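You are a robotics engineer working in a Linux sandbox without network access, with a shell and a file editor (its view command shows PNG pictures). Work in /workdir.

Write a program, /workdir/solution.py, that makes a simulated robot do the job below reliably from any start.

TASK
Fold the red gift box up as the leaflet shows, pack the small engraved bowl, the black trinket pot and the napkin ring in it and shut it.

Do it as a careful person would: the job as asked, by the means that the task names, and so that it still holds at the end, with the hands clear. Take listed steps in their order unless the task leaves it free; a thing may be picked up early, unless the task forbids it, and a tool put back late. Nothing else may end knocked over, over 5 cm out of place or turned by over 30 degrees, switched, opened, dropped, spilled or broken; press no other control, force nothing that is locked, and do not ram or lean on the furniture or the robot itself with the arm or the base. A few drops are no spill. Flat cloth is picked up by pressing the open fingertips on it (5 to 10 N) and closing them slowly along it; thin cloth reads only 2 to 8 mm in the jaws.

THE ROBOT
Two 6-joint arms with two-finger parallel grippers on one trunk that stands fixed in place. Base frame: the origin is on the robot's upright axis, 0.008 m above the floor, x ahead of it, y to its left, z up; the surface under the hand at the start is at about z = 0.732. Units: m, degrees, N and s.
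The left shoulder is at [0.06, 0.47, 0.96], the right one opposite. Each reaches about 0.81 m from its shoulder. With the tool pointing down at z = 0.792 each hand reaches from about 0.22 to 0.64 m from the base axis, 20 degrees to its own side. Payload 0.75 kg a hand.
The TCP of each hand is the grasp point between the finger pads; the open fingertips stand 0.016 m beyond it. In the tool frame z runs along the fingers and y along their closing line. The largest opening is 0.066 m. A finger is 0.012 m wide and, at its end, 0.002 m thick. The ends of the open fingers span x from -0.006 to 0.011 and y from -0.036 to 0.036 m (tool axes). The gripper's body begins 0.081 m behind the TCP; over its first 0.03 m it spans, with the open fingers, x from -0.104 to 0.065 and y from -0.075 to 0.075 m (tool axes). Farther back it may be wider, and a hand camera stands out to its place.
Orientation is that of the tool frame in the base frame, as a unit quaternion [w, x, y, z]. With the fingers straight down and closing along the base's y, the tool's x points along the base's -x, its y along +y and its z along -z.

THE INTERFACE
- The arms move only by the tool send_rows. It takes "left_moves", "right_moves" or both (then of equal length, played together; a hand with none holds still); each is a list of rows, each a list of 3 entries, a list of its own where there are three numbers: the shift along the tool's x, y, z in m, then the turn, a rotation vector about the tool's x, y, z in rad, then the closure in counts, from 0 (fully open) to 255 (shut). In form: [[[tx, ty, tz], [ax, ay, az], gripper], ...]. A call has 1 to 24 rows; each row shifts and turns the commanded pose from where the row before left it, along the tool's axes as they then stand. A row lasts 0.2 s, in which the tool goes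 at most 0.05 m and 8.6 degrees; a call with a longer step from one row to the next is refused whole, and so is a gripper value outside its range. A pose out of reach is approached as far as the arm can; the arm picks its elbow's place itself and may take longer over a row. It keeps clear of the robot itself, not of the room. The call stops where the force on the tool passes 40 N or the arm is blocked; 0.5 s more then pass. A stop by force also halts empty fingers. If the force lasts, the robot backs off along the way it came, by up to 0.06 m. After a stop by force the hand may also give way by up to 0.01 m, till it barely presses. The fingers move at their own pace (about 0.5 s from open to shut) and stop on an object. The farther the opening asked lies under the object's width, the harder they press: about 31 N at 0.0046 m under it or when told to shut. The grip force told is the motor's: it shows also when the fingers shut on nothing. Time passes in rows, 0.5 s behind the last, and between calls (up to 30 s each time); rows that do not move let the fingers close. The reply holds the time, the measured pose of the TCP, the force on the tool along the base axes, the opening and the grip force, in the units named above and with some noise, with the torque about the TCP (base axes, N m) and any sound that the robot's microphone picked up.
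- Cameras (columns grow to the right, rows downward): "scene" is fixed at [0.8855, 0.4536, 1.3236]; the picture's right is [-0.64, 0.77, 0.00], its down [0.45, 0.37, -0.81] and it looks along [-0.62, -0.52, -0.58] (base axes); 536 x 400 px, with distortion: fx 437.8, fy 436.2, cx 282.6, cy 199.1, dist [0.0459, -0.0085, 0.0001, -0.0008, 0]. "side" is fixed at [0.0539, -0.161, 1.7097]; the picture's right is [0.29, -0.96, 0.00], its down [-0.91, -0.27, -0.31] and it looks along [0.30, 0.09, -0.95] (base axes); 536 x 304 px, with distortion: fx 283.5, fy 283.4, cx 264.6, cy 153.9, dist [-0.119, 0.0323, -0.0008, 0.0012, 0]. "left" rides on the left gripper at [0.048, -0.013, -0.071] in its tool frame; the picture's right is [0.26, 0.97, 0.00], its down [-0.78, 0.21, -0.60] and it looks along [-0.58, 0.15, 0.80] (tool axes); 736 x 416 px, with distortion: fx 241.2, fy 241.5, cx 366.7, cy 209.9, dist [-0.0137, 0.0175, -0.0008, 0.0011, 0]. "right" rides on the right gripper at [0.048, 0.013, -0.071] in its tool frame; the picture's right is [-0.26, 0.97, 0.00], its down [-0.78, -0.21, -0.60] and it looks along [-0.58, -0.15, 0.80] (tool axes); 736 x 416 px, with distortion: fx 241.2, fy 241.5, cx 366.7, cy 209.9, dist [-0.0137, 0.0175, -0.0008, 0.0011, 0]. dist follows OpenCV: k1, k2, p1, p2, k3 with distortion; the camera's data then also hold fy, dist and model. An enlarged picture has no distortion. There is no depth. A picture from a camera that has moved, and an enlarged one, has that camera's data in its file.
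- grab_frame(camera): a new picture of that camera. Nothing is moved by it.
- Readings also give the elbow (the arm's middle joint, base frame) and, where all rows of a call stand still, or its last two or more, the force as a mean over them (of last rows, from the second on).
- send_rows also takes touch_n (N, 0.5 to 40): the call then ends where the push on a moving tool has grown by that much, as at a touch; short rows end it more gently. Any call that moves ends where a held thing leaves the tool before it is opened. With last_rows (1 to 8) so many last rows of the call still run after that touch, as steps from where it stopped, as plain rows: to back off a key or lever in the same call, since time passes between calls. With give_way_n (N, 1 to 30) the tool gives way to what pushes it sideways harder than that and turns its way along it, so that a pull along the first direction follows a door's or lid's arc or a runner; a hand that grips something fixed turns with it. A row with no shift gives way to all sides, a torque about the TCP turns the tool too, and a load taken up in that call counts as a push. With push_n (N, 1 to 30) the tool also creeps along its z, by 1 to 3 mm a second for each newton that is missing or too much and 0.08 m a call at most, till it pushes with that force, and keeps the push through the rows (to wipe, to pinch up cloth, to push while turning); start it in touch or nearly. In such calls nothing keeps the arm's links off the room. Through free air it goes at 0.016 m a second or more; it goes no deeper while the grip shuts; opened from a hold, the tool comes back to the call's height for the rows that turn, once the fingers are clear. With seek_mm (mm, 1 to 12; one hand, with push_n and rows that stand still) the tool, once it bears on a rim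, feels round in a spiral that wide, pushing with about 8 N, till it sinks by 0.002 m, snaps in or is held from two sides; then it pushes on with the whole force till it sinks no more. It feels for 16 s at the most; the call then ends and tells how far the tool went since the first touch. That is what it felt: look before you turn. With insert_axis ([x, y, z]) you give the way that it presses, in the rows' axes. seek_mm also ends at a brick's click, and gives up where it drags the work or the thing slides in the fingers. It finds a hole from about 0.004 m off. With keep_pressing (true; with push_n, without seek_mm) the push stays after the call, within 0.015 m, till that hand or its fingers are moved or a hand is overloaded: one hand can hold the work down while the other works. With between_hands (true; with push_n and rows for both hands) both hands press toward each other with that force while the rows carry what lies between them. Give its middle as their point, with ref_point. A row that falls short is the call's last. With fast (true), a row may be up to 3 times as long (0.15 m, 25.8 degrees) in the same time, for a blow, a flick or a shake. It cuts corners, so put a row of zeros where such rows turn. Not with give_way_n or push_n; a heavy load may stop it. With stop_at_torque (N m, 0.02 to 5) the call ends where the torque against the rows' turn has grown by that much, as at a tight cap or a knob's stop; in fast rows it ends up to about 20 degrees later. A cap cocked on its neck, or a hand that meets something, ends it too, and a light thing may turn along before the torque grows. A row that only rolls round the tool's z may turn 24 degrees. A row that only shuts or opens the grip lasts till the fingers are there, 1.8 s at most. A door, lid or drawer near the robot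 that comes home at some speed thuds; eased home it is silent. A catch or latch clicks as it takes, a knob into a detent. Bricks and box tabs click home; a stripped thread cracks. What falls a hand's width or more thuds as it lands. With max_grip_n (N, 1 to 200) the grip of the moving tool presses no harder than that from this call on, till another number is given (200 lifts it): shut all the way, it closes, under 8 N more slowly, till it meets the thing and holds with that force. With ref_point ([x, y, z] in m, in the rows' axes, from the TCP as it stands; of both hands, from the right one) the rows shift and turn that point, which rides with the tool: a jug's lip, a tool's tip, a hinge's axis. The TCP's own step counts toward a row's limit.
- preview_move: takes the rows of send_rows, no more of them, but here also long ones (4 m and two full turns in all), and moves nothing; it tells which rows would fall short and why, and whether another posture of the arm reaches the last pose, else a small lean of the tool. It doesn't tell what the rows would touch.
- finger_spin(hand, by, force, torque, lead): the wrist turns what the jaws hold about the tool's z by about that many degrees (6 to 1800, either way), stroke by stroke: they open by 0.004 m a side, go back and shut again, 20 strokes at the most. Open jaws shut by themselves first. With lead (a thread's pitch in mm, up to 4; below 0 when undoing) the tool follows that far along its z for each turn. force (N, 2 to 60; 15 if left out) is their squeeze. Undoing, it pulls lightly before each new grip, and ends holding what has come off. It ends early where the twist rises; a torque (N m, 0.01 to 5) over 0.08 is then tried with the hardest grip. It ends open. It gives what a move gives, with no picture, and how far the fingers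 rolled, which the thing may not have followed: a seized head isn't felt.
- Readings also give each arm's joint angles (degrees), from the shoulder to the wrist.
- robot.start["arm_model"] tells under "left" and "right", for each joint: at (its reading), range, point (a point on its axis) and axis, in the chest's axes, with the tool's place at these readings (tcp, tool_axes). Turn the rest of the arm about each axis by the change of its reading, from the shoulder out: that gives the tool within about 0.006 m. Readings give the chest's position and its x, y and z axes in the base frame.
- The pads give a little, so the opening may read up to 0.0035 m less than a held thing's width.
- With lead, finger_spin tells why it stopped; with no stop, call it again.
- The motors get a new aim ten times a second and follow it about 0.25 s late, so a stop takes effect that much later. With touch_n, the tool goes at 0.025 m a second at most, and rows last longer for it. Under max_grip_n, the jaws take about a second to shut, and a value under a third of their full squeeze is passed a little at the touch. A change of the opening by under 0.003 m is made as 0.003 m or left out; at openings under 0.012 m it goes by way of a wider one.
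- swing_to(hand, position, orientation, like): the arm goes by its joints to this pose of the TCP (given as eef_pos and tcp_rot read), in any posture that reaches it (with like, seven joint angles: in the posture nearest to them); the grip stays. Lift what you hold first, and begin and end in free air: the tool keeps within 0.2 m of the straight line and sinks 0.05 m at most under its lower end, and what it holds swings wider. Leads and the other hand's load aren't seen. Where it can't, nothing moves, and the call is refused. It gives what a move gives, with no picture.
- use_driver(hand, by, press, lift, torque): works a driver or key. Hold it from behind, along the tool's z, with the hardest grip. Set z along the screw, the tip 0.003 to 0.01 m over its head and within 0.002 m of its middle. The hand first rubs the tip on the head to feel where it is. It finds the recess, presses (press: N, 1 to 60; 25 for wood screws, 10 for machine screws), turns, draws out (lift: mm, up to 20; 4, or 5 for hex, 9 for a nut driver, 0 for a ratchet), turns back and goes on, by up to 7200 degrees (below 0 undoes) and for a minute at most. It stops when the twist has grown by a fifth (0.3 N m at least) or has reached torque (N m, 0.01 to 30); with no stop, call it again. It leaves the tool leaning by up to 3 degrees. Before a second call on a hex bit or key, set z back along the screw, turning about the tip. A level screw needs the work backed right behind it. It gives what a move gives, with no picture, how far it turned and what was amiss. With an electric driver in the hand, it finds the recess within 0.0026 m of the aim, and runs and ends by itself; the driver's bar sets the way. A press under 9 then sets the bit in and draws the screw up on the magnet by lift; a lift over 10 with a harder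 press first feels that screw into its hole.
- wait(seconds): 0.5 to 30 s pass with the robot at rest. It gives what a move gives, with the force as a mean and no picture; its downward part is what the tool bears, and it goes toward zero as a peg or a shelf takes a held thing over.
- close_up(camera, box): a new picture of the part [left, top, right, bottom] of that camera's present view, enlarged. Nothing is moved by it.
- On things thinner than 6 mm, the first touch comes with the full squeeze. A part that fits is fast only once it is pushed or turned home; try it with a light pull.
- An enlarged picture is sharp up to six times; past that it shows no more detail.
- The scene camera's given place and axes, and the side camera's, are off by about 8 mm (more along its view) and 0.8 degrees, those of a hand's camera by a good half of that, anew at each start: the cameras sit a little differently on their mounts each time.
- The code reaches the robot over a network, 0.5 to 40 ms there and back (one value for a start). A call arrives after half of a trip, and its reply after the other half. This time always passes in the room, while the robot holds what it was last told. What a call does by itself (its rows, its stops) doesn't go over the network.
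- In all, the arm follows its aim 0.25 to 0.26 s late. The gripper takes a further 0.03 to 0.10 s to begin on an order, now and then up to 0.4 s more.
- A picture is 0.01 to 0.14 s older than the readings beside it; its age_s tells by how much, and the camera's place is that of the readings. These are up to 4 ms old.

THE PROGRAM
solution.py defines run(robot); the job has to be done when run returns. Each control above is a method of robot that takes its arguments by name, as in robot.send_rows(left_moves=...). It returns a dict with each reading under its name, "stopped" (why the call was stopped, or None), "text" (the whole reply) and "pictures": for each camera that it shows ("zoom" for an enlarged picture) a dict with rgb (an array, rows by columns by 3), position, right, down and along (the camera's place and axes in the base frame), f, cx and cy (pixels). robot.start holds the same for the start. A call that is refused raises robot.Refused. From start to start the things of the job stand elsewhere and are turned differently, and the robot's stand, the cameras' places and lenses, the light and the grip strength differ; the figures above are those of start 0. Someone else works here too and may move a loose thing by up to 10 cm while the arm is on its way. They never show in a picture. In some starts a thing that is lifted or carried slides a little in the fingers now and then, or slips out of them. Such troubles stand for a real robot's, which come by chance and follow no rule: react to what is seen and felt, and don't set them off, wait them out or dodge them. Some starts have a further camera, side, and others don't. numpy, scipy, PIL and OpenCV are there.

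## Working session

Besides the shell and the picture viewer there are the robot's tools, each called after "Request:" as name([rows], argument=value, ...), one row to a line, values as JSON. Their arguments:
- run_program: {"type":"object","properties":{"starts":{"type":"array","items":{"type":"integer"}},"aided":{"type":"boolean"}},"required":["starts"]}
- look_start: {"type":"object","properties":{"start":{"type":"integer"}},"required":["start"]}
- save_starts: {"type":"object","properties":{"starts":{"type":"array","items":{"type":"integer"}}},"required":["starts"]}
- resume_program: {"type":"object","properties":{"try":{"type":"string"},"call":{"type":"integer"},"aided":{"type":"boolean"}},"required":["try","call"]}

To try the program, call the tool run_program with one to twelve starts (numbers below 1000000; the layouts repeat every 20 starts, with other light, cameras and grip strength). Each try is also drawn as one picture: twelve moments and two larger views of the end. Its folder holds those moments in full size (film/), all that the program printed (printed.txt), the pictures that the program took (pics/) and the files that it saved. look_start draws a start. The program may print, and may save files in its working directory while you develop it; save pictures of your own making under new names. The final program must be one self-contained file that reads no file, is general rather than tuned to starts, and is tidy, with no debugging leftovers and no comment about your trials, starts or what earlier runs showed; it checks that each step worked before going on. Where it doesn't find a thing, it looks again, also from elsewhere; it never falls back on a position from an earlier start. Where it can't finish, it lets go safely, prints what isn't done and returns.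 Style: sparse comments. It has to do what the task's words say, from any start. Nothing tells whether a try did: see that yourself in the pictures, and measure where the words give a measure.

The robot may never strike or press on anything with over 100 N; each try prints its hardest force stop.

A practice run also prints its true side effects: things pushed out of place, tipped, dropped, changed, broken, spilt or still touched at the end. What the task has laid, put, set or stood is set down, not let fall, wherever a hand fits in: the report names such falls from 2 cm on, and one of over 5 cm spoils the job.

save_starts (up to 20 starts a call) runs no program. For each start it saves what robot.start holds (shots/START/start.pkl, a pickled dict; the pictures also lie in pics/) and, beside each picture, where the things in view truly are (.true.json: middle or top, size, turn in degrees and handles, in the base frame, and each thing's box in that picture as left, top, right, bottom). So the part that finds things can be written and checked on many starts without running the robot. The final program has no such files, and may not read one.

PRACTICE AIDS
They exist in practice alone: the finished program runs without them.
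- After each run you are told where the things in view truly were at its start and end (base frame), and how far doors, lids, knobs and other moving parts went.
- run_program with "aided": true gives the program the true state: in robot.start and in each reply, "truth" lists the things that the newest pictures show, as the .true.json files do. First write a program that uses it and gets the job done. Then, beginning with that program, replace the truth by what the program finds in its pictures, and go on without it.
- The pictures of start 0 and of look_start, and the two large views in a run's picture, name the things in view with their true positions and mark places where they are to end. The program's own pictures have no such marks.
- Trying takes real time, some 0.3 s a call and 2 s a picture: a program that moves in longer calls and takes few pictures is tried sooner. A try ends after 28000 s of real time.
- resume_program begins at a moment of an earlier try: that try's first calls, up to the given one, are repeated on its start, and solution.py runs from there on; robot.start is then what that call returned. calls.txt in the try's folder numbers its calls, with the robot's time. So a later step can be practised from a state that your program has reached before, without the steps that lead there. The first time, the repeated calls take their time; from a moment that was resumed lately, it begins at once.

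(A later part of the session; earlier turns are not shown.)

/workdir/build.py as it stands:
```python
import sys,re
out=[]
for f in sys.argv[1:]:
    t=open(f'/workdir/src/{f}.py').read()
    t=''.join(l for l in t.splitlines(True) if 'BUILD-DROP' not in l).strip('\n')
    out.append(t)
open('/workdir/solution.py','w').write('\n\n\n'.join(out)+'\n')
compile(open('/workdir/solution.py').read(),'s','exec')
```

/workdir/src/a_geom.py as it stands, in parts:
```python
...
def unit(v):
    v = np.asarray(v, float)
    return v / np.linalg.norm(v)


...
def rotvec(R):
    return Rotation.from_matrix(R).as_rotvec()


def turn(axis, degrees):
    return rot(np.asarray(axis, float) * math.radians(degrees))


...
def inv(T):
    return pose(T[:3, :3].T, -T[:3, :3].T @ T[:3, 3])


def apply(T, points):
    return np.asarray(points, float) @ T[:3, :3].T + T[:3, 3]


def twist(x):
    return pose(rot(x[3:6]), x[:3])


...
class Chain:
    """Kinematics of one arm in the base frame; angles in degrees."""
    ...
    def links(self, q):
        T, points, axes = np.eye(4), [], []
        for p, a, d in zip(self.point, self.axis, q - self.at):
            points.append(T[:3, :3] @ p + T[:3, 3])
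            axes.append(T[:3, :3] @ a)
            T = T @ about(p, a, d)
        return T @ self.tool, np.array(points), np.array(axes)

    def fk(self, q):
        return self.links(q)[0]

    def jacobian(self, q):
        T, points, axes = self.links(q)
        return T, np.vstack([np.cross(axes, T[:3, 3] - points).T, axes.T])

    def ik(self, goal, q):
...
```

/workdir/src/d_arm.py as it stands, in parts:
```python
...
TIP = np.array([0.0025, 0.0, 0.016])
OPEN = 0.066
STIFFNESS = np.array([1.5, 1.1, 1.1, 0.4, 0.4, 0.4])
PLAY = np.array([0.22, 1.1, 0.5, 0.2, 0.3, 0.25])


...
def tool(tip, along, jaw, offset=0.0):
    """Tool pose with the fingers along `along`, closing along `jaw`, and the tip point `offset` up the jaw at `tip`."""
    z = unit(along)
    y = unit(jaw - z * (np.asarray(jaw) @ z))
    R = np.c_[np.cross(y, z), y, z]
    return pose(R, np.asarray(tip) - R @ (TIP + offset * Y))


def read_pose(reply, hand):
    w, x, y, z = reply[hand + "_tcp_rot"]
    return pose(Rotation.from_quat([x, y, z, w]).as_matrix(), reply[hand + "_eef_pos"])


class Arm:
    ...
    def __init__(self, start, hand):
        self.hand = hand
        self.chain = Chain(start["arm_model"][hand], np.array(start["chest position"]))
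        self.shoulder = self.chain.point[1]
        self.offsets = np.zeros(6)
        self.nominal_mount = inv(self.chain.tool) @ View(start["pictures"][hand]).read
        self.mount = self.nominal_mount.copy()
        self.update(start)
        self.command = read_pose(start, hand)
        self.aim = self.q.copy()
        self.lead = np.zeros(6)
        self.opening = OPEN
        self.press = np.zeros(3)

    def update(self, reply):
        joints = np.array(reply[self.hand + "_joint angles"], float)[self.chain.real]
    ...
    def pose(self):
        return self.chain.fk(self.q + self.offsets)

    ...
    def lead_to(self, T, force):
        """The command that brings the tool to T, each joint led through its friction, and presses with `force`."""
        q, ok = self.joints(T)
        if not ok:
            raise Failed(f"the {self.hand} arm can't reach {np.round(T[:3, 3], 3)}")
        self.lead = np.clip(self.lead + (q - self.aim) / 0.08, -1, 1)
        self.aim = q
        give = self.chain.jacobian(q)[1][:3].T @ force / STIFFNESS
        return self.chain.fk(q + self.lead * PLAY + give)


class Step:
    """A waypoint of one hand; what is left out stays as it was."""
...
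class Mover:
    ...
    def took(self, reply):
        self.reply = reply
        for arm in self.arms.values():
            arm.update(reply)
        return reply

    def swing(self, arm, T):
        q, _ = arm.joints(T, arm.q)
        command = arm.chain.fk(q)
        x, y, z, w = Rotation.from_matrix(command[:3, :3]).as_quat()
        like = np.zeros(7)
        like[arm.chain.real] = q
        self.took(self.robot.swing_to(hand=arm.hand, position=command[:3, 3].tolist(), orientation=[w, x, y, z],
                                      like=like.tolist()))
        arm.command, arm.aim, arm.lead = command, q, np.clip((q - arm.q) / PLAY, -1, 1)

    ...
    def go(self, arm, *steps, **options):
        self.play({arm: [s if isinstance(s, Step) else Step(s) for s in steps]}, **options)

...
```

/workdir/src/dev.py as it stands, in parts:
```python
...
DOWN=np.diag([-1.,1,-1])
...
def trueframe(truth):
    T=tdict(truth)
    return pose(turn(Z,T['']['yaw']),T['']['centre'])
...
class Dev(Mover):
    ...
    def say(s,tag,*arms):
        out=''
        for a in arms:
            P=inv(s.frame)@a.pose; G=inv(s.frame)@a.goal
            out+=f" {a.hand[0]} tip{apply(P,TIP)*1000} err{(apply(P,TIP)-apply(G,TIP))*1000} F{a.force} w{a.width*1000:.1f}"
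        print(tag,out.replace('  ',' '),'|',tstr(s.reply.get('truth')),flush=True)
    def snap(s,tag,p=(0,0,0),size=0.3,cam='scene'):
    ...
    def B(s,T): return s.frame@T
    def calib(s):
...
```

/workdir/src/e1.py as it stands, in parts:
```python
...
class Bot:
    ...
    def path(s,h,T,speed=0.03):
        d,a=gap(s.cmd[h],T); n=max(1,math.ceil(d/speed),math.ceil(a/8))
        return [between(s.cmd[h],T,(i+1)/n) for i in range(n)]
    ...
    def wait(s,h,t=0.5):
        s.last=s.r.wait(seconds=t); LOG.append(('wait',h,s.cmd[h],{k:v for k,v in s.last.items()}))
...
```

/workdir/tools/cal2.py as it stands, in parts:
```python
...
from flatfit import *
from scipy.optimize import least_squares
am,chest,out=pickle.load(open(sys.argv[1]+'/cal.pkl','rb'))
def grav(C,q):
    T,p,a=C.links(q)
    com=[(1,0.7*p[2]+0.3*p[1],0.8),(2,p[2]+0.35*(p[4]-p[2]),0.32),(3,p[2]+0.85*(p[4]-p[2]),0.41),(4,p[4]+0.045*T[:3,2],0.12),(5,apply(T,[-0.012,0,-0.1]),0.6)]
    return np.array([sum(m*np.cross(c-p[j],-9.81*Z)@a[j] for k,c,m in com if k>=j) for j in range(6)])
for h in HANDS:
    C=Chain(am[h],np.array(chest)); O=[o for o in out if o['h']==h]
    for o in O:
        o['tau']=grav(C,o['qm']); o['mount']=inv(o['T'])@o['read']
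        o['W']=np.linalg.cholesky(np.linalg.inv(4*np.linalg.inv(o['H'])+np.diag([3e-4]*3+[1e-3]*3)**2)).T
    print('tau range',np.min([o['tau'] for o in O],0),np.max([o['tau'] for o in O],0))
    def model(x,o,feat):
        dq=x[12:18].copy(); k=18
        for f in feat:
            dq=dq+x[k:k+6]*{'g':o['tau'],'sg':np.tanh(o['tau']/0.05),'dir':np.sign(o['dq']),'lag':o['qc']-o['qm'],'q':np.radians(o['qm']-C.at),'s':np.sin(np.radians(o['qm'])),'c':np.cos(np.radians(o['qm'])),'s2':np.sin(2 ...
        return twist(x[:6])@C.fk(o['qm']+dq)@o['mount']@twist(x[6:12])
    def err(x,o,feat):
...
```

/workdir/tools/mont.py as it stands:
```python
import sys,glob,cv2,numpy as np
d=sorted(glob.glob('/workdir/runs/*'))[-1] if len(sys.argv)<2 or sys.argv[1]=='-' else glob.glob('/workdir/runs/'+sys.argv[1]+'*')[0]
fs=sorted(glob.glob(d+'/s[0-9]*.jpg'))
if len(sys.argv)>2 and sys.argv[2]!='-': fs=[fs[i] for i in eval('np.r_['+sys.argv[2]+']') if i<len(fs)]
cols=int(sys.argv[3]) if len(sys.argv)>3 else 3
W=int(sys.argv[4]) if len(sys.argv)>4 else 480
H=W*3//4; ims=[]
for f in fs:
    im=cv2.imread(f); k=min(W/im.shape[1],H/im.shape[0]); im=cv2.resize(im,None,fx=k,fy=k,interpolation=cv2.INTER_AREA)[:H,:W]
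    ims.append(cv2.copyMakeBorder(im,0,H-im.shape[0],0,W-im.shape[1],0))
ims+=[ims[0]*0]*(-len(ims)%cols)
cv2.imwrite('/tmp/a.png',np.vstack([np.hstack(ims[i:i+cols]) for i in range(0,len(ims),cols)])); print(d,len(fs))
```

Request:
run_program(starts=[12], aided=true)

```text
start 12: the program ran to its end; ended at 227 s after 164 calls; force stops 0; side effects: none; picture: runs/009_start12/film.png
truly, at the start (base frame, m): red gift box middle [0.377, -0.009, 0.747], turned 2.0 degrees; small engraved bowl middle [0.304, -0.256, 0.758], turned -94.0 degrees; red gift box inside top [0.377, -0.007, 0.749], turned 2.0 degrees; black trinket pot middle [0.556, -0.155, 0.758], turned 83.0 degrees; napkin ring middle [0.416, -0.265, 0.757], turned -2.0 degrees; red gift box inner wall middle [0.383, -0.181, 0.747], turned to -0.0 degrees (shut 90.0, open 0.0); red gift box back wall middle [0.373, 0.105, 0.747], turned to -0.0 degrees (shut 90.0, open 0.0); red gift box left side middle [0.254, -0.013, 0.747], turned to 0.0 degrees (shut 90.0, open 0.0); red gift box wall top middle [0.382, -0.152, 0.747], turned to -0.0 degrees (shut 90.0, open 0.0); red gift box left back ear middle [0.25, 0.1, 0.747], turned to 0.0 degrees (shut 90.0, open 0.0); red gift box front wall middle [0.381, -0.122, 0.747], turned to -0.0 degrees (shut 90.0, open 0.0); red gift box right side middle [0.5, -0.004, 0.747], turned to 0.0 degrees (shut 90.0, open 0.0); red gift box right back ear middle [0.496, 0.108, 0.747], turned to 0.0 degrees (shut 90.0, open 0.0); red gift box left front ear middle [0.258, -0.125, 0.747], turned to -0.0 degrees (shut 90.0, open 0.0); red gift box right front ear middle [0.504, -0.117, 0.747], turned to -0.0 degrees (shut 90.0, open 0.0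); red gift box lid middle [0.369, 0.213, 0.747], turned to 0.0 degrees (shut 90.0, open 0.0)
truly, at the end (base frame, m): red gift box middle [0.377, -0.009, 0.747], turned 2.0 degrees; small engraved bowl middle [0.304, -0.256, 0.758], turned -94.0 degrees; red gift box inside top [0.377, -0.007, 0.749], turned 2.0 degrees; black trinket pot middle [0.556, -0.155, 0.758], turned 83.0 degrees; napkin ring middle [0.416, -0.265, 0.757], turned -2.0 degrees; red gift box lid flap middle [0.366, 0.316, 0.747], turned to 0.0 degrees (shut 90.0, open 0.0); red gift box left lid wing middle [0.257, 0.212, 0.747], turned to 0.0 degrees (shut 90.0, open 0.0); red gift box lid middle [0.369, 0.213, 0.747], turned to 0.0 degrees (shut 90.0, open 0.0); red gift box inner wall middle [0.383, -0.181, 0.747], turned to -0.0 degrees (shut 90.0, open 0.0); red gift box wall top middle [0.382, -0.152, 0.747], turned to -0.0 degrees (shut 90.0, open 0.0); red gift box left front ear middle [0.258, -0.125, 0.747], turned to -0.0 degrees (shut 90.0, open 0.0); red gift box front wall middle [0.381, -0.122, 0.747], turned to -0.0 degrees (shut 90.0, open 0.0); red gift box right lid wing middle [0.482, 0.22, 0.747], turned to 0.0 degrees (shut 90.0, open 0.0); red gift box left back ear middle [0.25, 0.1, 0.747], turned to 0.0 degrees (shut 90.0, open 0.0); red gift box back wall middle [0.373, 0.105, 0.747], turned to -0.0 degrees (shut 90.0, open 0.0); leaflet middle [0.618, 0.286, 0.878], turned -70.0 degrees
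truly, parts that move: red gift box inner wall turns from 90 (shut) to 0 (open) degrees: -0 at the start, -0 to -0 on the way, -0 at the end; red gift box back wall turns from 90 (shut) to 0 (open) degrees: -0 at the start, -0 to -0 on the way, -0 at the end; red gift box left side turns from 90 (shut) to 0 (open) degrees: 0 at the start, 0 to 0 on the way, 0 at the end; red gift box wall top turns from 90 (shut) to 0 (open) degrees: -0 at the start, -0 to -0 on the way, -0 at the end; red gift box left back ear turns from 90 (shut) to 0 (open) degrees: 0 at the start, 0 to 0 on the way, 0 at the end; red gift box front wall turns from 90 (shut) to 0 (open) degrees: -0 at the start, -0 to -0 on the way, -0 at the end; red gift box right side turns from 90 (shut) to 0 (open) degrees: 0 at the start, 0 to 0 on the way, 0 at the end; red gift box right back ear turns from 90 (shut) to 0 (open) degrees: 0 at the start, 0 to 0 on the way, 0 at the end
clock: 2.6 [] [-0.34 -1.54  0.01  0.14  0.09 -0.35] [-1.   -1.    0.01  0.7   0.31 -1.  ] [-0.1 -1.5 -7.9]
[-0.21 -0.98 -0.51  0.09  0.13 -0.2 ] [-0.27 -1.08 -0.6   0.09  0.3  -0.39] [ 1.  1.  1. -1. -1.  1.] [-3.71  2.12 -8.42]
[-0.01 -0.95 -0.32  0.01 -0.16 -0.2 ] [ 0.01 -1.   -0.3   0.02 -0.14 -0.18] [-1.  1. -1.  1.  1. -1.] [-2.73  2.71 -6.9 ]
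[-0.16 -1.02 -0.4   0.33  0.24 -0.24] [-0.09 -1.01 -0.49 -0.08  0.27  0.01] [-1.  1.  1.  1.  1. -1.] [-4.16  1.74 -7.52]
[ 0.11 -0.4  -0.29 -0.51  0.07  0.68] [ 0.02 -0.41 -0.22 -0.17  0.02  0.29] [ 1. -1. -1. -1. -1.  1.] [-1.75  0.84 -3.09]
[-0.03 -1.07 -0.83 -0.32  0.22 -0.02] [-0.13 -1.31 -0.43 -0.08 -0.17 -0.06] [ 1.  1. -1. -1.  1. -1.] [ -4.74   2.   -12.24]
[-0.1  -1.33 -0.7   0.02  0.42 -0.1 ] [-0.06 -1.42 -0.6  -0.1   0.3  -0.11] [-1. -1.  1.  1. -1.  1.] [ -4.33   2.19 -14.15]
clock: 116.4 [] [ 0.48 -1.82  0.2  -0.04 -0.13 -0.05] [ 1.   -1.    0.39 -0.21 -0.42 -0.21] [ 2.2 -1.3 -8.4]
[ 0.09 -1.13 -0.16  0.44  0.13 -0.28] [ 0.21 -1.29 -0.16  0.23  0.04  0.06] [-1.  1.  1.  1. -1. -1.] [-3.55 -2.67 -8.45]
[ 0.06 -0.94 -0.16 -0.01 -0.05  0.21] [-0.09 -0.89 -0.02  0.54 -0.03 -0.45] [ 1. -1. -1. -1.  1.  1.] [-2.89 -1.24 -5.91]
[-0.02 -1.13 -0.31  0.04  0.15  0.  ] [-0.05 -1.16 -0.2   0.29 -0.12 -0.09] [ 1.  1. -1. -1.  1.  1.] [-2.44 -1.8  -9.35]
[-0.13 -1.13 -0.15  0.55 -0.23 -0.3 ] [-0.14 -1.14 -0.14  0.56 -0.23 -0.32] [ 1.  1. -1. -1. -1. -1.] [-2.53 -1.86 -9.31]
[ 0.18 -1.34 -0.2  -0.44  0.05  0.44] [ 0.15 -1.47  0.   -0.32 -0.06  0.47] [ 1.  1. -1. -1.  1. -1.] [ -1.27  -2.44 -12.91]
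[ 0.17 -1.48 -0.36 -0.23  0.16  0.24] [ 0.06 -1.41 -0.57  0.    0.29  0.03] [ 1. -1.  1. -1. -1.  1.] [ -2.26  -3.96 -14.34]
```

```bash
cd /workdir && cat > tools/lag.py <<'EOF'
import sys; sys.path.insert(0,'/workdir/tools')
from flatfit import *
am,D=pickle.load(open('runs/009_start12/d.pkl','rb')); DOWN=np.diag([-1.,1,-1])
def grav(C,q):
    T,p,a=C.links(q)
    com=[(1,0.7*p[2]+0.3*p[1],0.8),(2,p[2]+0.35*(p[4]-p[2]),0.32),(3,p[2]+0.85*(p[4]-p[2]),0.41),(4,p[4]+0.045*T[:3,2],0.12),(5,apply(T,[-0.012,0,-0.1]),0.6)]
    return np.array([sum(m*np.cross(c-p[j],-9.81*Z)@a[j] for k,c,m in com if k>=j) for j in range(6)])
for h,sg,d0 in(('left',1,[-0.34,-1.54,0.01,0.14,0.09,-0.35]),('right',-1,[0.48,-1.82,0.2,-0.04,-0.13,-0.05])):
    C=Chain(am[h],np.array([0,0,.9598])); G=pose(turn(Z,-45*sg)@DOWN,[0.3,0.3*sg,0.98]); qg=C.ik(G,C.at)[0]; M=C.fk(qg-d0)
    O=[d for d in D if d[0]==h]
    lag=np.array([C.ik(M@inv(G)@C.fk(d[6]),d[3])[0]-d[3] for d in O]); S=np.array([d[4] for d in O]); tau=np.array([grav(C,d[3]) for d in O]); k=np.array([d[1]%4 for d in O])
    for j in range(6):
        for A in (np.c_[S[:,j],np.ones(40)],np.c_[S[:,j],np.ones(40),S[:,j]*(abs(tau[:,j])-abs(tau[:,j]).mean()),tau[:,j]-tau[:,j].mean()]):
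            x=np.linalg.lstsq(A,lag[:,j],rcond=None)[0]; r=lag[:,j]-A@x
            print(h[0],j,x,'res',r.std().round(2),np.array([(r*S[:,j])[k==i].mean() for i in range(4)]),end=' | ')
        print(tau[:,j].mean().round(1))
    print(np.c_[S[:,1],lag[:,1],tau[:,1]][:20].T)
EOF
python3 tools/lag.py
```

```text
l 0 [0.15 0.15] res 0.12 [-0.06  0.03  0.    0.03] | l 0 [0.15 0.15 0.   0.  ] res 0.12 [-0.06  0.03  0.    0.03] | 0.0
l 1 [1.01 0.33] res 0.26 [-0.08  0.13 -0.03 -0.01] | l 1 [ 1.03  0.33  0.08 -0.2 ] res 0.15 [-0.05  0.06  0.03 -0.04] | 6.4
l 2 [ 0.35 -0.5 ] res 0.2 [-0.04  0.06  0.06 -0.08] | l 2 [ 0.33 -0.51 -0.14 -0.21] res 0.19 [-0.05  0.09  0.02 -0.06] | 2.9
l 3 [0.16 0.01] res 0.24 [-0.    0.1  -0.13  0.03] | l 3 [0.2  0.02 0.6  1.44] res 0.19 [ 0.09  0.03 -0.06 -0.05] | -0.0
l 4 [ 0.2 -0. ] res 0.19 [-0.02 -0.03  0.02  0.02] | l 4 [ 0.19 -0.   -0.1  -0.42] res 0.18 [-0.03 -0.01 -0.    0.04] | -0.0
l 5 [0.26 0.05] res 0.27 [-0.16  0.19 -0.04  0.02] | l 5 [ 0.24  0.06 -2.17 10.89] res 0.23 [-0.11  0.13  0.01 -0.03] | 0.0
[[ 1.    1.    1.   -1.    1.   -1.   -1.    1.    1.   -1.   -1.   -1.    1.    1.    1.    1.    1.   -1.   -1.    1.  ]
 [ 1.61  1.69  1.57  0.02  1.35 -0.97 -0.5   1.35  1.12 -0.86 -0.71 -0.85  1.21  1.57  1.5   1.09  1.14 -0.98  0.01  1.51]
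 [ 4.24  4.79  3.76  3.84  7.43  7.38  5.63  5.75  7.72  7.47  6.63  6.57  6.57  6.71  6.89  7.1   7.48  7.06  4.65  5.26]]
r 0 [ 0.13 -0.5 ] res 0.12 [ 0.02 -0.   -0.04  0.03] | r 0 [ 0.13 -0.5   0.    0.  ] res 0.12 [ 0.02 -0.   -0.04  0.03] | 0.0
r 1 [1.12 0.37] res 0.27 [ 0.    0.06 -0.09  0.03] | r 1 [ 1.14  0.35  0.1  -0.17] res 0.17 [ 0.03 -0.03  0.   -0.  ] | 6.6
r 2 [ 0.39 -0.41] res 0.24 [ 0.18 -0.11  0.01 -0.08] | r 2 [ 0.38 -0.41  0.14 -0.28] res 0.22 [ 0.11 -0.09 -0.   -0.02] | 2.9
r 3 [0.1  0.36] res 0.42 [ 0.05 -0.   -0.26  0.21] | r 3 [ 0.11  0.36 -0.14  0.72] res 0.41 [ 0.12 -0.05 -0.28  0.21] | -0.0
r 4 [0.25 0.09] res 0.22 [ 0.19 -0.11 -0.05 -0.04] | r 4 [0.26 0.09 0.08 0.09] res 0.22 [ 0.2  -0.1  -0.04 -0.05] | 0.0
r 5 [ 0.2  -0.17] res 0.38 [-0.17 -0.   -0.07  0.24] | r 5 [ 0.2  -0.17 -4.93  5.46] res 0.37 [-0.12 -0.02 -0.08  0.22] | 0.0
[[ 1.   -1.    1.    1.    1.   -1.   -1.    1.    1.   -1.    1.   -1.    1.    1.   -1.   -1.    1.    1.   -1.    1.  ]
 [ 1.4  -0.34  1.7   1.73  1.33 -0.84 -0.73  1.53  1.59 -0.71  1.35 -0.76  1.07  1.13 -1.19 -1.05  1.48  1.35 -0.61  1.46]
 [ 4.63  4.77  5.25  5.45  7.44  7.02  5.94  5.99  7.31  6.93  6.35  6.39  7.08  7.29  7.01  6.8   7.86  7.94  5.8   5.92]]
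```

```bash
cd /workdir && python3 - <<'EOF'
t=open('tools/lag.py').read()
t=t[:t.index("    lag=np.array")]+'''    from scipy.optimize import least_squares
    S=np.array([d[4] for d in O]); tau=np.array([grav(C,d[3]) for d in O]); k=np.array([d[1]%4 for d in O])
    JJ=[C.jacobian(d[3])[1] for d in O]; cm=[C.fk(d[6]) for d in O]; me=[C.fk(d[3]) for d in O]
    def lag(x):
        out=[]
        for J,c,m in zip(JJ,cm,me):
            c=G@twist(x[:6])@inv(G)@c; out.append(np.degrees(np.linalg.solve(J,np.r_[c[:3,3]-m[:3,3],rotvec(c[:3,:3]@m[:3,:3].T)])))
        return np.array(out)
    for ex in (0,1,2):
        def res(x):
            m=S*x[6:12]
            if ex>0: m[:,1:3]+=x[12:14]*S[:,1:3]*(tau-tau.mean(0))[:,1:3]
            if ex>1: m[:,1:3]+=x[14:16]*tau[:,1:3]
            return (lag(x)-m)
        x=least_squares(lambda x:np.r_[res(x).ravel()/np.tile([.1,.15,.2,.3,.2,.3],40),x[12:]*1e-3],np.zeros(16),loss='soft_l1').x; Dm=inv(G)@M
        print(h,'delta',x[:3]*1000,np.degrees(x[3:6]),'meas',Dm[:3,3]*1000,np.degrees(rotvec(Dm[:3,:3])),'band',x[6:],'res',res(x).std(0))
'''
open('tools/lag.py','w').write(t)
EOF
python3 tools/lag.py
```

```text
left delta [ 0.9  -0.36  7.22] [ 0.09  1.51 -0.05] meas [-1.   -1.13  7.87] [0.1  1.44 0.03] band [0.16 1.04 0.34 0.16 0.18 0.26 0.   0.   0.   0.  ] res [0.1  0.27 0.19 0.28 0.17 0.27]
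left delta [ 0.92 -0.35  7.24] [ 0.09  1.52 -0.05] meas [-1.   -1.13  7.87] [0.1  1.44 0.03] band [ 0.16  1.04  0.33  0.16  0.18  0.26  0.01 -0.1   0.    0.  ] res [0.1  0.26 0.18 0.28 0.17 0.27]
left delta [ 0.44 -0.35  0.29] [ 0.03  0.05 -0.04] meas [-1.   -1.13  7.87] [0.1  1.44 0.03] band [ 0.17  1.06  0.36  0.2   0.19  0.24  0.08 -0.11 -0.2  -0.07] res [0.09 0.14 0.19 0.12 0.17 0.2 ]
right delta [-0.15 -0.21  7.18] [-0.06  1.41  0.08] meas [-0.65 -2.48  8.36] [-0.34  1.72  0.54] band [0.14 1.1  0.38 0.09 0.21 0.22 0.   0.   0.   0.  ] res [0.1  0.28 0.26 0.32 0.22 0.27]
right delta [-0.22 -0.21  7.09] [-0.06  1.39  0.08] meas [-0.65 -2.48  8.36] [-0.34  1.72  0.54] band [0.14 1.11 0.41 0.09 0.21 0.22 0.06 0.22 0.   0.  ] res [0.1  0.27 0.25 0.31 0.22 0.27]
right delta [-0.71 -0.3   0.87] [-0.03  0.16  0.04] meas [-0.65 -2.48  8.36] [-0.34  1.72  0.54] band [ 0.15  1.16  0.41  0.14  0.25  0.2   0.12  0.25 -0.17 -0.11] res [0.1  0.16 0.24 0.2  0.2  0.2 ]
```

```bash
cd /workdir && python3 - <<'EOF'
t=open('tools/lag.py').read()
t=t[:t.index("    for ex in (0,1,2)")]+'''    lg=lag(np.zeros(6))
    for j in range(6):
        A=np.c_[S[:,j],S[:,j]*abs(tau[:,j]),tau[:,j],np.ones(40)] if j==1 else np.c_[S[:,j],tau[:,j]] if j!=2 else np.c_[S[:,j],tau[:,j]]
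        x=np.linalg.lstsq(A,lg[:,j],rcond=None)[0]; r=lg[:,j]-A@x
        np.set_printoptions(precision=3); print(h,j,x,r.std().round(2),r.mean().round(2),np.array([(r*S[:,j])[k==i].mean() for i in range(4)]))
'''
open('tools/lag2.py','w').write(t)
EOF
python3 tools/lag2.py
```

```text
left 0 [0.166 0.   ] 0.09 -0.02 [-0.046  0.02   0.047 -0.02 ]
left 1 [ 0.491  0.09  -0.214  0.09 ] 0.14 0.0 [-0.068  0.043  0.049 -0.024]
left 2 [ 0.372 -0.112] 0.19 -0.0 [-0.049  0.088 -0.002 -0.037]
left 3 [ 0.209 -0.157] 0.12 -0.03 [ 0.035  0.024 -0.082  0.023]
left 4 [ 0.195 -0.56 ] 0.15 0.05 [-0.034 -0.024  0.051  0.007]
left 5 [ 0.232 -0.492] 0.2 -0.05 [-0.084  0.097  0.027 -0.04 ]
right 0 [0.162 0.   ] 0.1 0.04 [ 0.027 -0.02   0.    -0.007]
right 1 [ 0.421  0.113 -0.215 -0.018] 0.15 -0.0 [ 0.037 -0.009 -0.007 -0.021]
right 2 [ 0.411 -0.04 ] 0.27 0.0 [ 0.118 -0.068 -0.029 -0.021]
right 3 [ 0.128 -1.026] 0.18 -0.03 [ 0.041 -0.015  0.03  -0.056]
right 4 [ 0.229 -0.055] 0.21 -0.04 [ 0.077 -0.058 -0.01  -0.01 ]
right 5 [ 0.208 -2.523] 0.21 0.04 [-0.063 -0.01   0.032  0.04 ]
```

```bash
cd /workdir && python3 - <<'EOF'
t=open('src/d_arm.py').read()
t=t.replace('''STIFFNESS = np.array([1.5, 1.1, 1.1, 0.4, 0.4, 0.4])
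PLAY = np.array([0.22, 1.1, 0.5, 0.2, 0.3, 0.25])
''','''# Per joint: stiffness (N m per degree), friction's play (degrees), and play and sag per N m of weight borne.
STIFFNESS = np.array([3.0, 4.2, 3.5, 0.6, 0.8, 0.5])
PLAY = np.array([0.165, 0.46, 0.39, 0.17, 0.21, 0.22])
LOADED_PLAY = np.array([0, 0.1, 0, 0, 0, 0])
SAG = np.array([0, 0.21, 0.08, 0.5, 0.3, 0])
''')
t=t.replace('''        give = self.chain.jacobian(q)[1][:3].T @ force / STIFFNESS
        return self.chain.fk(q + self.lead * PLAY + give)
''','''        T, points, axes = self.chain.links(q)
        elbow, wrist = points[2], points[4]
        masses = [(1, 0.8, 0.7 * elbow + 0.3 * points[1]), (2, 0.32, 0.65 * elbow + 0.35 * wrist),
                  (3, 0.41, 0.15 * elbow + 0.85 * wrist), (4, 0.12, wrist + 0.045 * T[:3, 2]),
                  (5, 0.6, apply(T, [-0.012, 0, -0.1]))]
        weight = sum(9.81 * mass * (np.cross(Z, place - points) * axes).sum(1) * (np.arange(6) <= link)
                     for link, mass, place in masses)
        give = (np.cross(apply(T, TIP) - points, force) * axes).sum(1) / STIFFNESS
        return self.chain.fk(q + self.lead * (PLAY + LOADED_PLAY * np.abs(weight)) - SAG * weight + give + self.trim)
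''')
t=t.replace("        self.press = np.zeros(3)\n","        self.press = np.zeros(3)\n        self.trim = np.zeros(6)\n")
t=t.replace("arm.command, arm.aim, arm.lead = command, q, np.clip((q - arm.q) / PLAY, -1, 1)","arm.command, arm.aim, arm.lead, arm.press = command, arm.q.copy(), np.zeros(6), np.zeros(3)")
open('src/d_arm.py','w').write(t)
EOF
cat > src/x.py <<'EOF'
def run(robot):
    s=Dev(robot); s.calib(); L,R=s.left,s.right
    al=unit([0.15,0.5,-1]); H=lambda z:s.B(tool([0.0,-0.04,z],al,X))
    s.go(R,Step(H(0.08),opening=0)); s.say('above',R)
    for z in (0.015,0.006,0.0016): s.go(R,Step(H(z),speed=.01)); s.say(z,R)
    for f in (4,8): s.go(R,Step(force=[0,0,-f])); s.say(f,R)
    s.snap('hold',[0,-0.04,0.03],0.2)
    ph=math.radians(30); al=np.array([0,-math.sin(ph),-math.cos(ph)])
    S=lambda y,z:s.B(tool([0,y,z],al,Y,0.033))
    s.go(L,S(0.365,0.08)); s.say('above',L)
    for z in (0.02,0.01,0.005,0.002,0,-0.002): s.go(L,Step(S(0.365,z),speed=.01)); s.say(z,L)
    s.go(L,Step(force=[0,0,-1.5])); s.snap('a',[0,0.35,0.02],0.2)
    for y in (0.355,0.35,0.345,0.34,0.335,0.33,0.32): s.go(L,Step(S(y,-0.002),speed=.003)); s.say(y,L,R)
    s.snap('b',[0,0.35,0.02],0.2); s.snap('b',cam='left')
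    s.go(L,Step(force=[0,0,0]))
    for z in (0.005,0.01,0.02,0.03): s.go(L,Step(S(0.32,z),speed=.003)); s.say(z,L,R)
    s.snap('c',[0,0.35,0.02],0.2); s.snap('c',cam='left')
EOF
python3 build.py a_geom b_model c_vision d_arm e_track dev x
```

```text
(no output)
```

Request:
run_program(starts=[12], aided=true)

```text
start 12: the program crashed; ended at 65 s after 47 calls; force stops 1, the hardest at 45 N; side effects: bx box is still touched; picture: runs/010_start12/film.png
truly, at the start (base frame, m): red gift box middle [0.377, -0.009, 0.747], turned 2.0 degrees; small engraved bowl middle [0.304, -0.256, 0.758], turned -94.0 degrees; red gift box inside top [0.377, -0.007, 0.749], turned 2.0 degrees; black trinket pot middle [0.556, -0.155, 0.758], turned 83.0 degrees; napkin ring middle [0.416, -0.265, 0.757], turned -2.0 degrees; red gift box inner wall middle [0.383, -0.181, 0.747], turned to -0.0 degrees (shut 90.0, open 0.0); red gift box back wall middle [0.373, 0.105, 0.747], turned to -0.0 degrees (shut 90.0, open 0.0); red gift box left side middle [0.254, -0.013, 0.747], turned to 0.0 degrees (shut 90.0, open 0.0); red gift box wall top middle [0.382, -0.152, 0.747], turned to -0.0 degrees (shut 90.0, open 0.0); red gift box left back ear middle [0.25, 0.1, 0.747], turned to 0.0 degrees (shut 90.0, open 0.0); red gift box front wall middle [0.381, -0.122, 0.747], turned to -0.0 degrees (shut 90.0, open 0.0); red gift box right side middle [0.5, -0.004, 0.747], turned to 0.0 degrees (shut 90.0, open 0.0); red gift box right back ear middle [0.496, 0.108, 0.747], turned to 0.0 degrees (shut 90.0, open 0.0); red gift box left front ear middle [0.258, -0.125, 0.747], turned to -0.0 degrees (shut 90.0, open 0.0); red gift box right front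 ear middle [0.504, -0.117, 0.747], turned to -0.0 degrees (shut 90.0, open 0.0); red gift box lid middle [0.369, 0.213, 0.747], turned to 0.0 degrees (shut 90.0, open 0.0)
truly, at the end (base frame, m): red gift box middle [0.378, -0.007, 0.747], turned 2.0 degrees; small engraved bowl middle [0.304, -0.256, 0.758], turned -94.0 degrees; red gift box inside top [0.378, -0.005, 0.749], turned 2.0 degrees; black trinket pot middle [0.556, -0.155, 0.758], turned 83.0 degrees; napkin ring middle [0.416, -0.265, 0.757], turned -2.0 degrees; red gift box lid flap middle [0.366, 0.317, 0.747], turned to 0.0 degrees (shut 90.0, open 0.0); red gift box front wall middle [0.382, -0.12, 0.747], turned to 0.0 degrees (shut 90.0, open 0.0); red gift box wall top middle [0.383, -0.15, 0.747], turned to -0.0 degrees (shut 90.0, open 0.0); red gift box inner wall middle [0.384, -0.18, 0.747], turned to -0.0 degrees (shut 90.0, open 0.0); red gift box lid middle [0.37, 0.214, 0.747], turned to -0.0 degrees (shut 90.0, open 0.0); red gift box left side middle [0.255, -0.012, 0.747], turned to 0.0 degrees (shut 90.0, open 0.0); red gift box right side middle [0.501, -0.003, 0.747], turned to 0.0 degrees (shut 90.0, open 0.0); red gift box left front ear middle [0.259, -0.124, 0.747], turned to 0.0 degrees (shut 90.0, open 0.0); red gift box right front ear middle [0.505, -0.115, 0.747], turned to 0.0 degrees (shut 90.0, open 0.0); red gift box back wall middle [0.374, 0.106, 0.747], turned to -0.0 degrees (shut 90.0, open 0.0); red gift box right lid wing middle [0.482, 0.221, 0.747], turned to 0.0 degrees (shut 90.0, open 0.0)
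truly, parts that move: red gift box inner wall turns from 90 (shut) to 0 (open) degrees: -0 at the start, -0 to -0 on the way, -0 at the end; red gift box back wall turns from 90 (shut) to 0 (open) degrees: -0 at the start, -0 to -0 on the way, -0 at the end; red gift box left side turns from 90 (shut) to 0 (open) degrees: 0 at the start, 0 to 0 on the way, 0 at the end; red gift box wall top turns from 90 (shut) to 0 (open) degrees: -0 at the start, -0 to -0 on the way, -0 at the end; red gift box left back ear turns from 90 (shut) to 0 (open) degrees: 0 at the start, 0 to 0 on the way, 0 at the end; red gift box front wall turns from 90 (shut) to 0 (open) degrees: -0 at the start, -0 to -0 on the way, 0 at the end; red gift box right side turns from 90 (shut) to 0 (open) degrees: 0 at the start, 0 to 0 on the way, 0 at the end; red gift box right back ear turns from 90 (shut) to 0 (open) degrees: 0 at the start, 0 to 0 on the way, 0 at the end
cal [2. 3. 5. 5. 2. 4. 3. 5. 4. 4. 4. 3.] [373.9  -5.7 745.3] [-0.1  0.6 -0.5 -0.3  2.  -1.5] [-0.9  0.2  0.3  3.4  0.3  1. ]
STATE= ''
above  r tip[ -1.5 -41.4 79.3] err[-1.5 -1.4 -0.7] F[-3. -5.1 0.7] w0.0 |  box[377, -9, 747] y2 t0
0.015  r tip[ -2. -40.2 14.6] err[-2. -0.2 -0.4] F[-0.4 -0.2 3.1] w0.0 |  box[377, -9, 747] y2 t0
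0.006  r tip[ -2.5 -41.  4.7] err[-2.5 -1. -1.3] F[-3.5 -3.8 3.4] w0.0 |  box[377, -9, 747] y2 t0
0.0016  r tip[ -0. -39.9  2.5] err[-0.  0.1 0.9] F[-4.6 -6.  5.7] w0.0 |  box[377, -8, 747] y2 t0
4  r tip[ 0.1 -39.4  2.5] err[0.1 0.6 0.9] F[-3.4 -4.1 8.6] w0.0 |  box[378, -8, 747] y2 t0
8  r tip[ 0.1 -39.4  2.4] err[0.1 0.6 0.8] F[ 0.3 -1.8 11.2] w0.0 |  box[378, -8, 747] y2 t0
above  l tip[ -0.8 337.1 96.3] err[-0.8 0.7 -0.2] F[ 1.2 -0.3 3. ] w66.0 |  box[378, -8, 747] y2 t0
0.02  l tip[ -0.7 338.3 36. ] err[-0.7 1.9 -0.5] F[1.5 1.1 2.6] w66.0 |  box[378, -8, 747] y2 t0
0.01  l tip[ -1.5 338.1 25.2] err[-1.5 1.7 -1.3] F[0.4 0.1 2.8] w66.0 |  box[378, -8, 747] y2 t0
0.005  l tip[ -2.3 338.  21.5] err[-2.3 1.5 0. ] F[ 1.3 -0.5 2.7] w66.0 |  box[378, -8, 747] y2 t0
0.002  l tip[ -2.9 338.1 17.6] err[-2.9 1.7 -0.9] F[-1.8 -0.7 2.3] w66.0 |  box[378, -8, 747] y2 t0
0  l tip[ -2.8 338.1 17. ] err[-2.8 1.6 0.5] F[-3.8 2.3 9.2] w65.9 |  box[378, -8, 747] y2 t0
-0.002  l tip[ -2.5 338.2 16.7] err[-2.5 1.8 2.2] F[-10.5  6.2 17.6] w65.5 |  box[378, -8, 747] y2 t0
Traceback (most recent call last):
  File "solution.py", line 598, in run
    for y in (0.355,0.35,0.345,0.34,0.335,0.33,0.32): s.go(L,Step(S(y,-0.002),speed=.003)); s.say(y,L,R)
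                                                      ~~~~^^^^^^^^^^^^^^^^^^^^^^^^^^^^^^^^
  File "solution.py", line 373, in go
    self.play({arm: [s if isinstance(s, Step) else Step(s) for s in steps]}, **options)
    ~~~~~~~~~^^^^^^^^^^^^^^^^^^^^^^^^^^^^^^^^^^^^^^^^^^^^^^^^^^^^^^^^^^^^^^^^^^^^^^^^^^
  File "solution.py", line 370, in play
    raise Failed(reply["stopped"] or reply["text"])
<run_path>.Failed: stopped in row 4 (left hand): the force on the tool passed its limit at 45 N (the readings are from after the stop); the commanded pose is now the measured one
```

```bash
cd /workdir && python3 tools/mont.py; head -12 $(ls -d runs/* | tail -1)/printed.txt
```

```text
/workdir/runs/010_start12 2
cal [2. 3. 5. 5. 2. 4. 3. 5. 4. 4. 4. 3.] [373.9  -5.7 745.3] [-0.1  0.6 -0.5 -0.3  2.  -1.5] [-0.9  0.2  0.3  3.4  0.3  1. ]
STATE= ''
above  r tip[ -1.5 -41.4 79.3] err[-1.5 -1.4 -0.7] F[-3. -5.1 0.7] w0.0 |  box[377, -9, 747] y2 t0
0.015  r tip[ -2. -40.2 14.6] err[-2. -0.2 -0.4] F[-0.4 -0.2 3.1] w0.0 |  box[377, -9, 747] y2 t0
0.006  r tip[ -2.5 -41.  4.7] err[-2.5 -1. -1.3] F[-3.5 -3.8 3.4] w0.0 |  box[377, -9, 747] y2 t0
0.0016  r tip[ -0. -39.9  2.5] err[-0.  0.1 0.9] F[-4.6 -6.  5.7] w0.0 |  box[377, -8, 747] y2 t0
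4  r tip[ 0.1 -39.4  2.5] err[0.1 0.6 0.9] F[-3.4 -4.1 8.6] w0.0 |  box[378, -8, 747] y2 t0
8  r tip[ 0.1 -39.4  2.4] err[0.1 0.6 0.8] F[ 0.3 -1.8 11.2] w0.0 |  box[378, -8, 747] y2 t0
above  l tip[ -0.8 337.1 96.3] err[-0.8 0.7 -0.2] F[ 1.2 -0.3 3. ] w66.0 |  box[378, -8, 747] y2 t0
0.02  l tip[ -0.7 338.3 36. ] err[-0.7 1.9 -0.5] F[1.5 1.1 2.6] w66.0 |  box[378, -8, 747] y2 t0
0.01  l tip[ -1.5 338.1 25.2] err[-1.5 1.7 -1.3] F[0.4 0.1 2.8] w66.0 |  box[378, -8, 747] y2 t0
0.005  l tip[ -2.3 338.  21.5] err[-2.3 1.5 0. ] F[ 1.3 -0.5 2.7] w66.0 |  box[378, -8, 747] y2 t0
```

View /tmp/a.png

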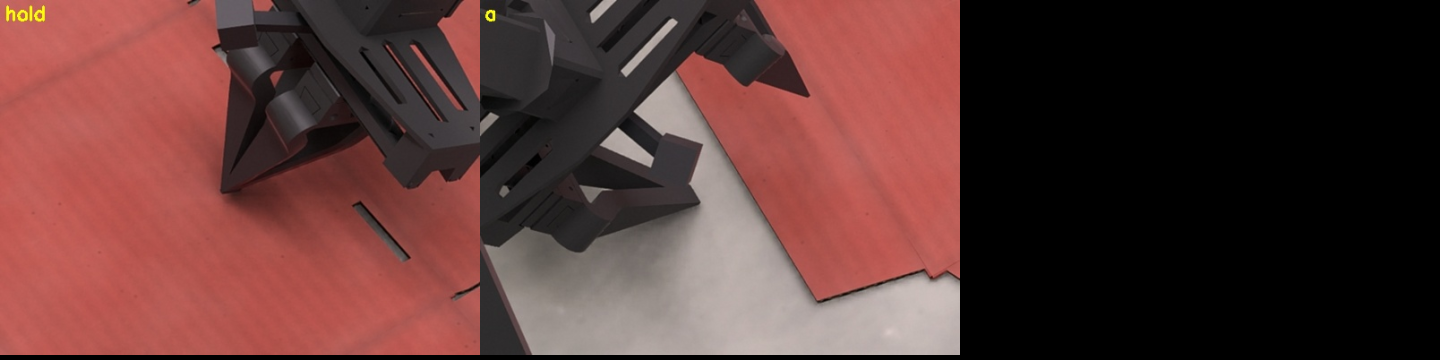

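```bash
cd /workdir && cat > src/x.py <<'EOF'
def run(robot):
    s=Dev(robot); s.frame=trueframe(robot.start['truth']); L,R=s.left,s.right
    L.offsets=np.array([-0.25,0.36,-0.5,-0.18,2.21,-1.63]); s.frame[:3,3]=[.374,-.005,.7468]
    s.swing(R,pose(turn(Z,45)@DOWN,[0.3,-0.3,0.98])); s.swing(L,pose(turn(Z,-45)@DOWN,[0.3,0.3,0.98]))
    np.set_printoptions(precision=2)
    def show(t):
        qc=L.chain.ik(L.command,L.q)[0]; J=L.chain.jacobian(L.q)[1]
        print(t,'err',(L.pose-L.goal)[:3,3]*1000,'lag',qc-L.q,'lead',L.lead.round(1),'F',L.force,s.reply['left_wrist_torque'],L.width)
    for y,ph in((0.38,30),(0.05,0)):
        ph=math.radians(ph); al=np.array([0,-math.sin(ph),-math.cos(ph)])
        S=lambda z,dy=0:s.B(tool([0,y+dy,z],al,Y,L.opening/2))
        s.go(L,Step(opening=0.066 if y>.3 else 0)); s.go(L,S(0.08)); s.go(L,S(0.01)); show('air')
        try:
            for z in (0.003,0.001,-.001,-.002,-.003,-.004,-.006): s.go(L,Step(S(z),speed=.01)); show(z)
            s.took(robot.wait(seconds=3)); show('wait')
            for z in (-.004,-.002,0,.002): s.go(L,Step(S(z),speed=.01)); show(z)
            s.go(L,S(0.01)); s.go(L,Step(S(-0.001),speed=.003)); show('again')
            for dy in (-.002,-.004,-.008,-.012): s.go(L,Step(S(-.001,dy),speed=.003)); show(dy)
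        except Failed as e:
            print(e); L.command=read_pose(s.reply,'left'); L.aim=L.q.copy()
        s.go(L,S(0.08))
EOF
python3 build.py a_geom b_model c_vision d_arm e_track dev x
```

```text
(no output)
```

Request:
run_program(starts=[12], aided=true)

```text
start 12: the program ran to its end; ended at 50 s after 46 calls; force stops 0; side effects: none; picture: runs/011_start12/film.png
truly, at the start (base frame, m): red gift box middle [0.377, -0.009, 0.747], turned 2.0 degrees; small engraved bowl middle [0.304, -0.256, 0.758], turned -94.0 degrees; red gift box inside top [0.377, -0.007, 0.749], turned 2.0 degrees; black trinket pot middle [0.556, -0.155, 0.758], turned 83.0 degrees; napkin ring middle [0.416, -0.265, 0.757], turned -2.0 degrees; red gift box inner wall middle [0.383, -0.181, 0.747], turned to -0.0 degrees (shut 90.0, open 0.0); red gift box back wall middle [0.373, 0.105, 0.747], turned to -0.0 degrees (shut 90.0, open 0.0); red gift box left side middle [0.254, -0.013, 0.747], turned to 0.0 degrees (shut 90.0, open 0.0); red gift box wall top middle [0.382, -0.152, 0.747], turned to -0.0 degrees (shut 90.0, open 0.0); red gift box left back ear middle [0.25, 0.1, 0.747], turned to 0.0 degrees (shut 90.0, open 0.0); red gift box front wall middle [0.381, -0.122, 0.747], turned to -0.0 degrees (shut 90.0, open 0.0); red gift box right side middle [0.5, -0.004, 0.747], turned to 0.0 degrees (shut 90.0, open 0.0); red gift box right back ear middle [0.496, 0.108, 0.747], turned to 0.0 degrees (shut 90.0, open 0.0); red gift box left front ear middle [0.258, -0.125, 0.747], turned to -0.0 degrees (shut 90.0, open 0.0); red gift box right front ear middle [0.504, -0.117, 0.747], turned to -0.0 degrees (shut 90.0, open 0.0);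 red gift box lid middle [0.369, 0.213, 0.747], turned to 0.0 degrees (shut 90.0, open 0.0)
truly, at the end (base frame, m): red gift box middle [0.381, -0.016, 0.747], turned 2.0 degrees; small engraved bowl middle [0.304, -0.256, 0.758], turned -94.0 degrees; red gift box inside top [0.381, -0.015, 0.749], turned 2.0 degrees; black trinket pot middle [0.556, -0.155, 0.758], turned 83.0 degrees; napkin ring middle [0.416, -0.265, 0.757], turned -2.0 degrees; red gift box back wall middle [0.376, 0.097, 0.747], turned to -0.0 degrees (shut 90.0, open 0.0); red gift box right back ear middle [0.499, 0.101, 0.747], turned to 0.0 degrees (shut 90.0, open 0.0); red gift box left back ear middle [0.253, 0.091, 0.747], turned to 0.0 degrees (shut 90.0, open 0.0); red gift box right side middle [0.504, -0.012, 0.747], turned to 0.0 degrees (shut 90.0, open 0.0); red gift box left side middle [0.257, -0.021, 0.747], turned to 0.0 degrees (shut 90.0, open 0.0); red gift box lid middle [0.372, 0.205, 0.747], turned to 0.0 degrees (shut 90.0, open 0.0); red gift box front wall middle [0.385, -0.13, 0.747], turned to 0.0 degrees (shut 90.0, open 0.0); red gift box right lid wing middle [0.485, 0.212, 0.747], turned to 0.0 degrees (shut 90.0, open 0.0); red gift box left lid wing middle [0.26, 0.204, 0.747], turned to 0.0 degrees (shut 90.0, open 0.0); red gift box wall top middle [0.386, -0.159, 0.747], turned to -0.0 degrees (shut 90.0, open 0.0); red gift box right front ear middle [0.508, -0.124, 0.747], turned to 0.0 degrees (shut 90.0, open 0.0)
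truly, parts that move: red gift box inner wall turns from 90 (shut) to 0 (open) degrees: -0 at the start, -0 to -0 on the way, -0 at the end; red gift box back wall turns from 90 (shut) to 0 (open) degrees: -0 at the start, -0 to -0 on the way, -0 at the end; red gift box left side turns from 90 (shut) to 0 (open) degrees: 0 at the start, 0 to 0 on the way, 0 at the end; red gift box wall top turns from 90 (shut) to 0 (open) degrees: -0 at the start, -0 to -0 on the way, -0 at the end; red gift box left back ear turns from 90 (shut) to 0 (open) degrees: 0 at the start, 0 to 0 on the way, 0 at the end; red gift box front wall turns from 90 (shut) to 0 (open) degrees: -0 at the start, -0 to -0 on the way, 0 at the end; red gift box right side turns from 90 (shut) to 0 (open) degrees: 0 at the start, 0 to 0 on the way, 0 at the end; red gift box right back ear turns from 90 (shut) to 0 (open) degrees: 0 at the start, 0 to 0 on the way, 0 at the end
0.16 -0.7   0.58 -0.08 -0.58  0.17] lead [ 1.   1.   1.  -1.  -1.   0.9] F [ 1.4 -1.2  2. ] [0.11, 0.09, 0.0] 0.0
0.001 err [0.25 0.1  0.35] lag [ 0.12 -0.5   0.31  0.03 -0.44  0.08] lead [ 1.   1.   1.  -1.  -1.   0.9] F [ 1.3 -1.7  4.6] [0.11, 0.17, -0.02] 0.0
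-0.001 err [0.25 0.1  2.35] lag [ 0.12 -0.29  0.31  0.03 -0.66  0.08] lead [ 1.   1.   1.  -1.  -1.   0.9] F [0.3 0.6 4.9] [0.12, 0.14, 0.0] 0.0
-0.002 err [0.35 0.01 3.35] lag [ 0.12 -0.2   0.36  0.03 -0.8   0.08] lead [ 1.   1.   1.  -1.  -1.   0.9] F [ 2.1 -0.9 12.4] [0.16, 0.3, -0.01] 0.0
-0.003 err [0.35 0.01 4.35] lag [ 0.12 -0.1   0.36  0.03 -0.9   0.08] lead [ 1.   1.   1.  -1.  -1.   0.9] F [ 1.   1.6 12.6] [0.21, 0.33, 0.0] 0.0
-0.004 err [ 0.45 -0.09  5.35] lag [ 0.13 -0.01  0.41  0.03 -1.04  0.08] lead [ 1.   1.   1.  -1.  -1.   0.9] F [ 0.1  0.4 12.7] [0.25, 0.32, -0.06] 0.0
-0.006 err [ 0.45 -0.1   7.25] lag [ 0.13  0.19  0.39  0.03 -1.24  0.08] lead [ 1.   1.   1.  -1.  -1.   0.9] F [-1.7  2.6 16. ] [0.26, 0.33, -0.02] 0.0
wait err [ 0.65 -0.4   7.22] lag [ 0.14  0.29  0.2  -0.01 -0.89  0.12] lead [ 1.   1.   1.  -1.  -1.   0.9] F [-0.9  1.  17.1] [0.26, 0.34, -0.03] 0.0
-0.004 err [ 0.37 -0.11  5.57] lag [ 0.1  -2.08 -0.59  0.09  0.59  0.02] lead [ 1.  -1.   1.  -1.   1.   0.9] F [ 4.9 -8.2 -0.4] [0.09, 0.11, -0.02] 0.0
-0.002 err [0.26 0.08 3.57] lag [ 0.14 -2.3  -0.58 -0.02  0.74  0.12] lead [ 1.  -1.   1.  -1.   1.   0.9] F [ 3.7 -4.8 -1.8] [-0.12, -0.11, -0.02] 0.0
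0 err [-0.14  0.78  1.6 ] lag [ 0.13 -2.53 -0.56  0.02  0.69 -0.02] lead [ 1.  -1.   1.  -1.   1.   0.9] F [ 3.7 -3.9 -4.1] [-0.12, -0.09, 0.02] 0.0
0.002 err [-0.74  1.68 -0.46] lag [ 0.13 -2.71 -0.67  0.06  0.7   0.07] lead [ 1.  -1.   0.9 -1.   1.   0.9] F [ 3.4 -4.3 -4.8] [-0.11, -0.13, 0.0] 0.0
again err [-1.03 -0.11  2.32] lag [ 0.01 -0.   -0.26 -0.01 -0.12 -0.01] lead [ 1.   1.   1.  -1.  -1.   0.9] F [-1.5  1.6  9.9] [0.21, 0.18, -0.02] 0.0
-0.002 err [0.4  0.21 2.25] lag [ 0.14 -0.3  -0.48  0.03 -0.23  0.11] lead [ 1.  1. -1. -1.  1.  1.] F [-3.9  6.7  6.2] [0.08, 0.09, -0.02] 0.0
-0.004 err [1.02 1.52 2.33] lag [ 0.3  -0.1  -0.87 -0.05  0.06  0.32] lead [ 1.  1. -1. -1.  1.  1.] F [-5.   7.2  5.5] [0.01, 0.02, -0.05] 0.0
-0.008 err [2.2  1.85 2.51] lag [ 0.41 -0.06 -0.93 -0.01  0.23  0.4 ] lead [ 1.  1. -1. -1.  1.  1.] F [-5.   8.3  3.7] [-0.08, -0.05, -0.02] 0.0
-0.012 err [2.79 1.19 2.3 ] lag [ 0.41 -0.26 -0.59  0.    0.08  0.4 ] lead [ 1.  1. -1. -1.  1.  1.] F [-4.6  8.7  4.1] [-0.12, -0.05, -0.03] 0.0
```

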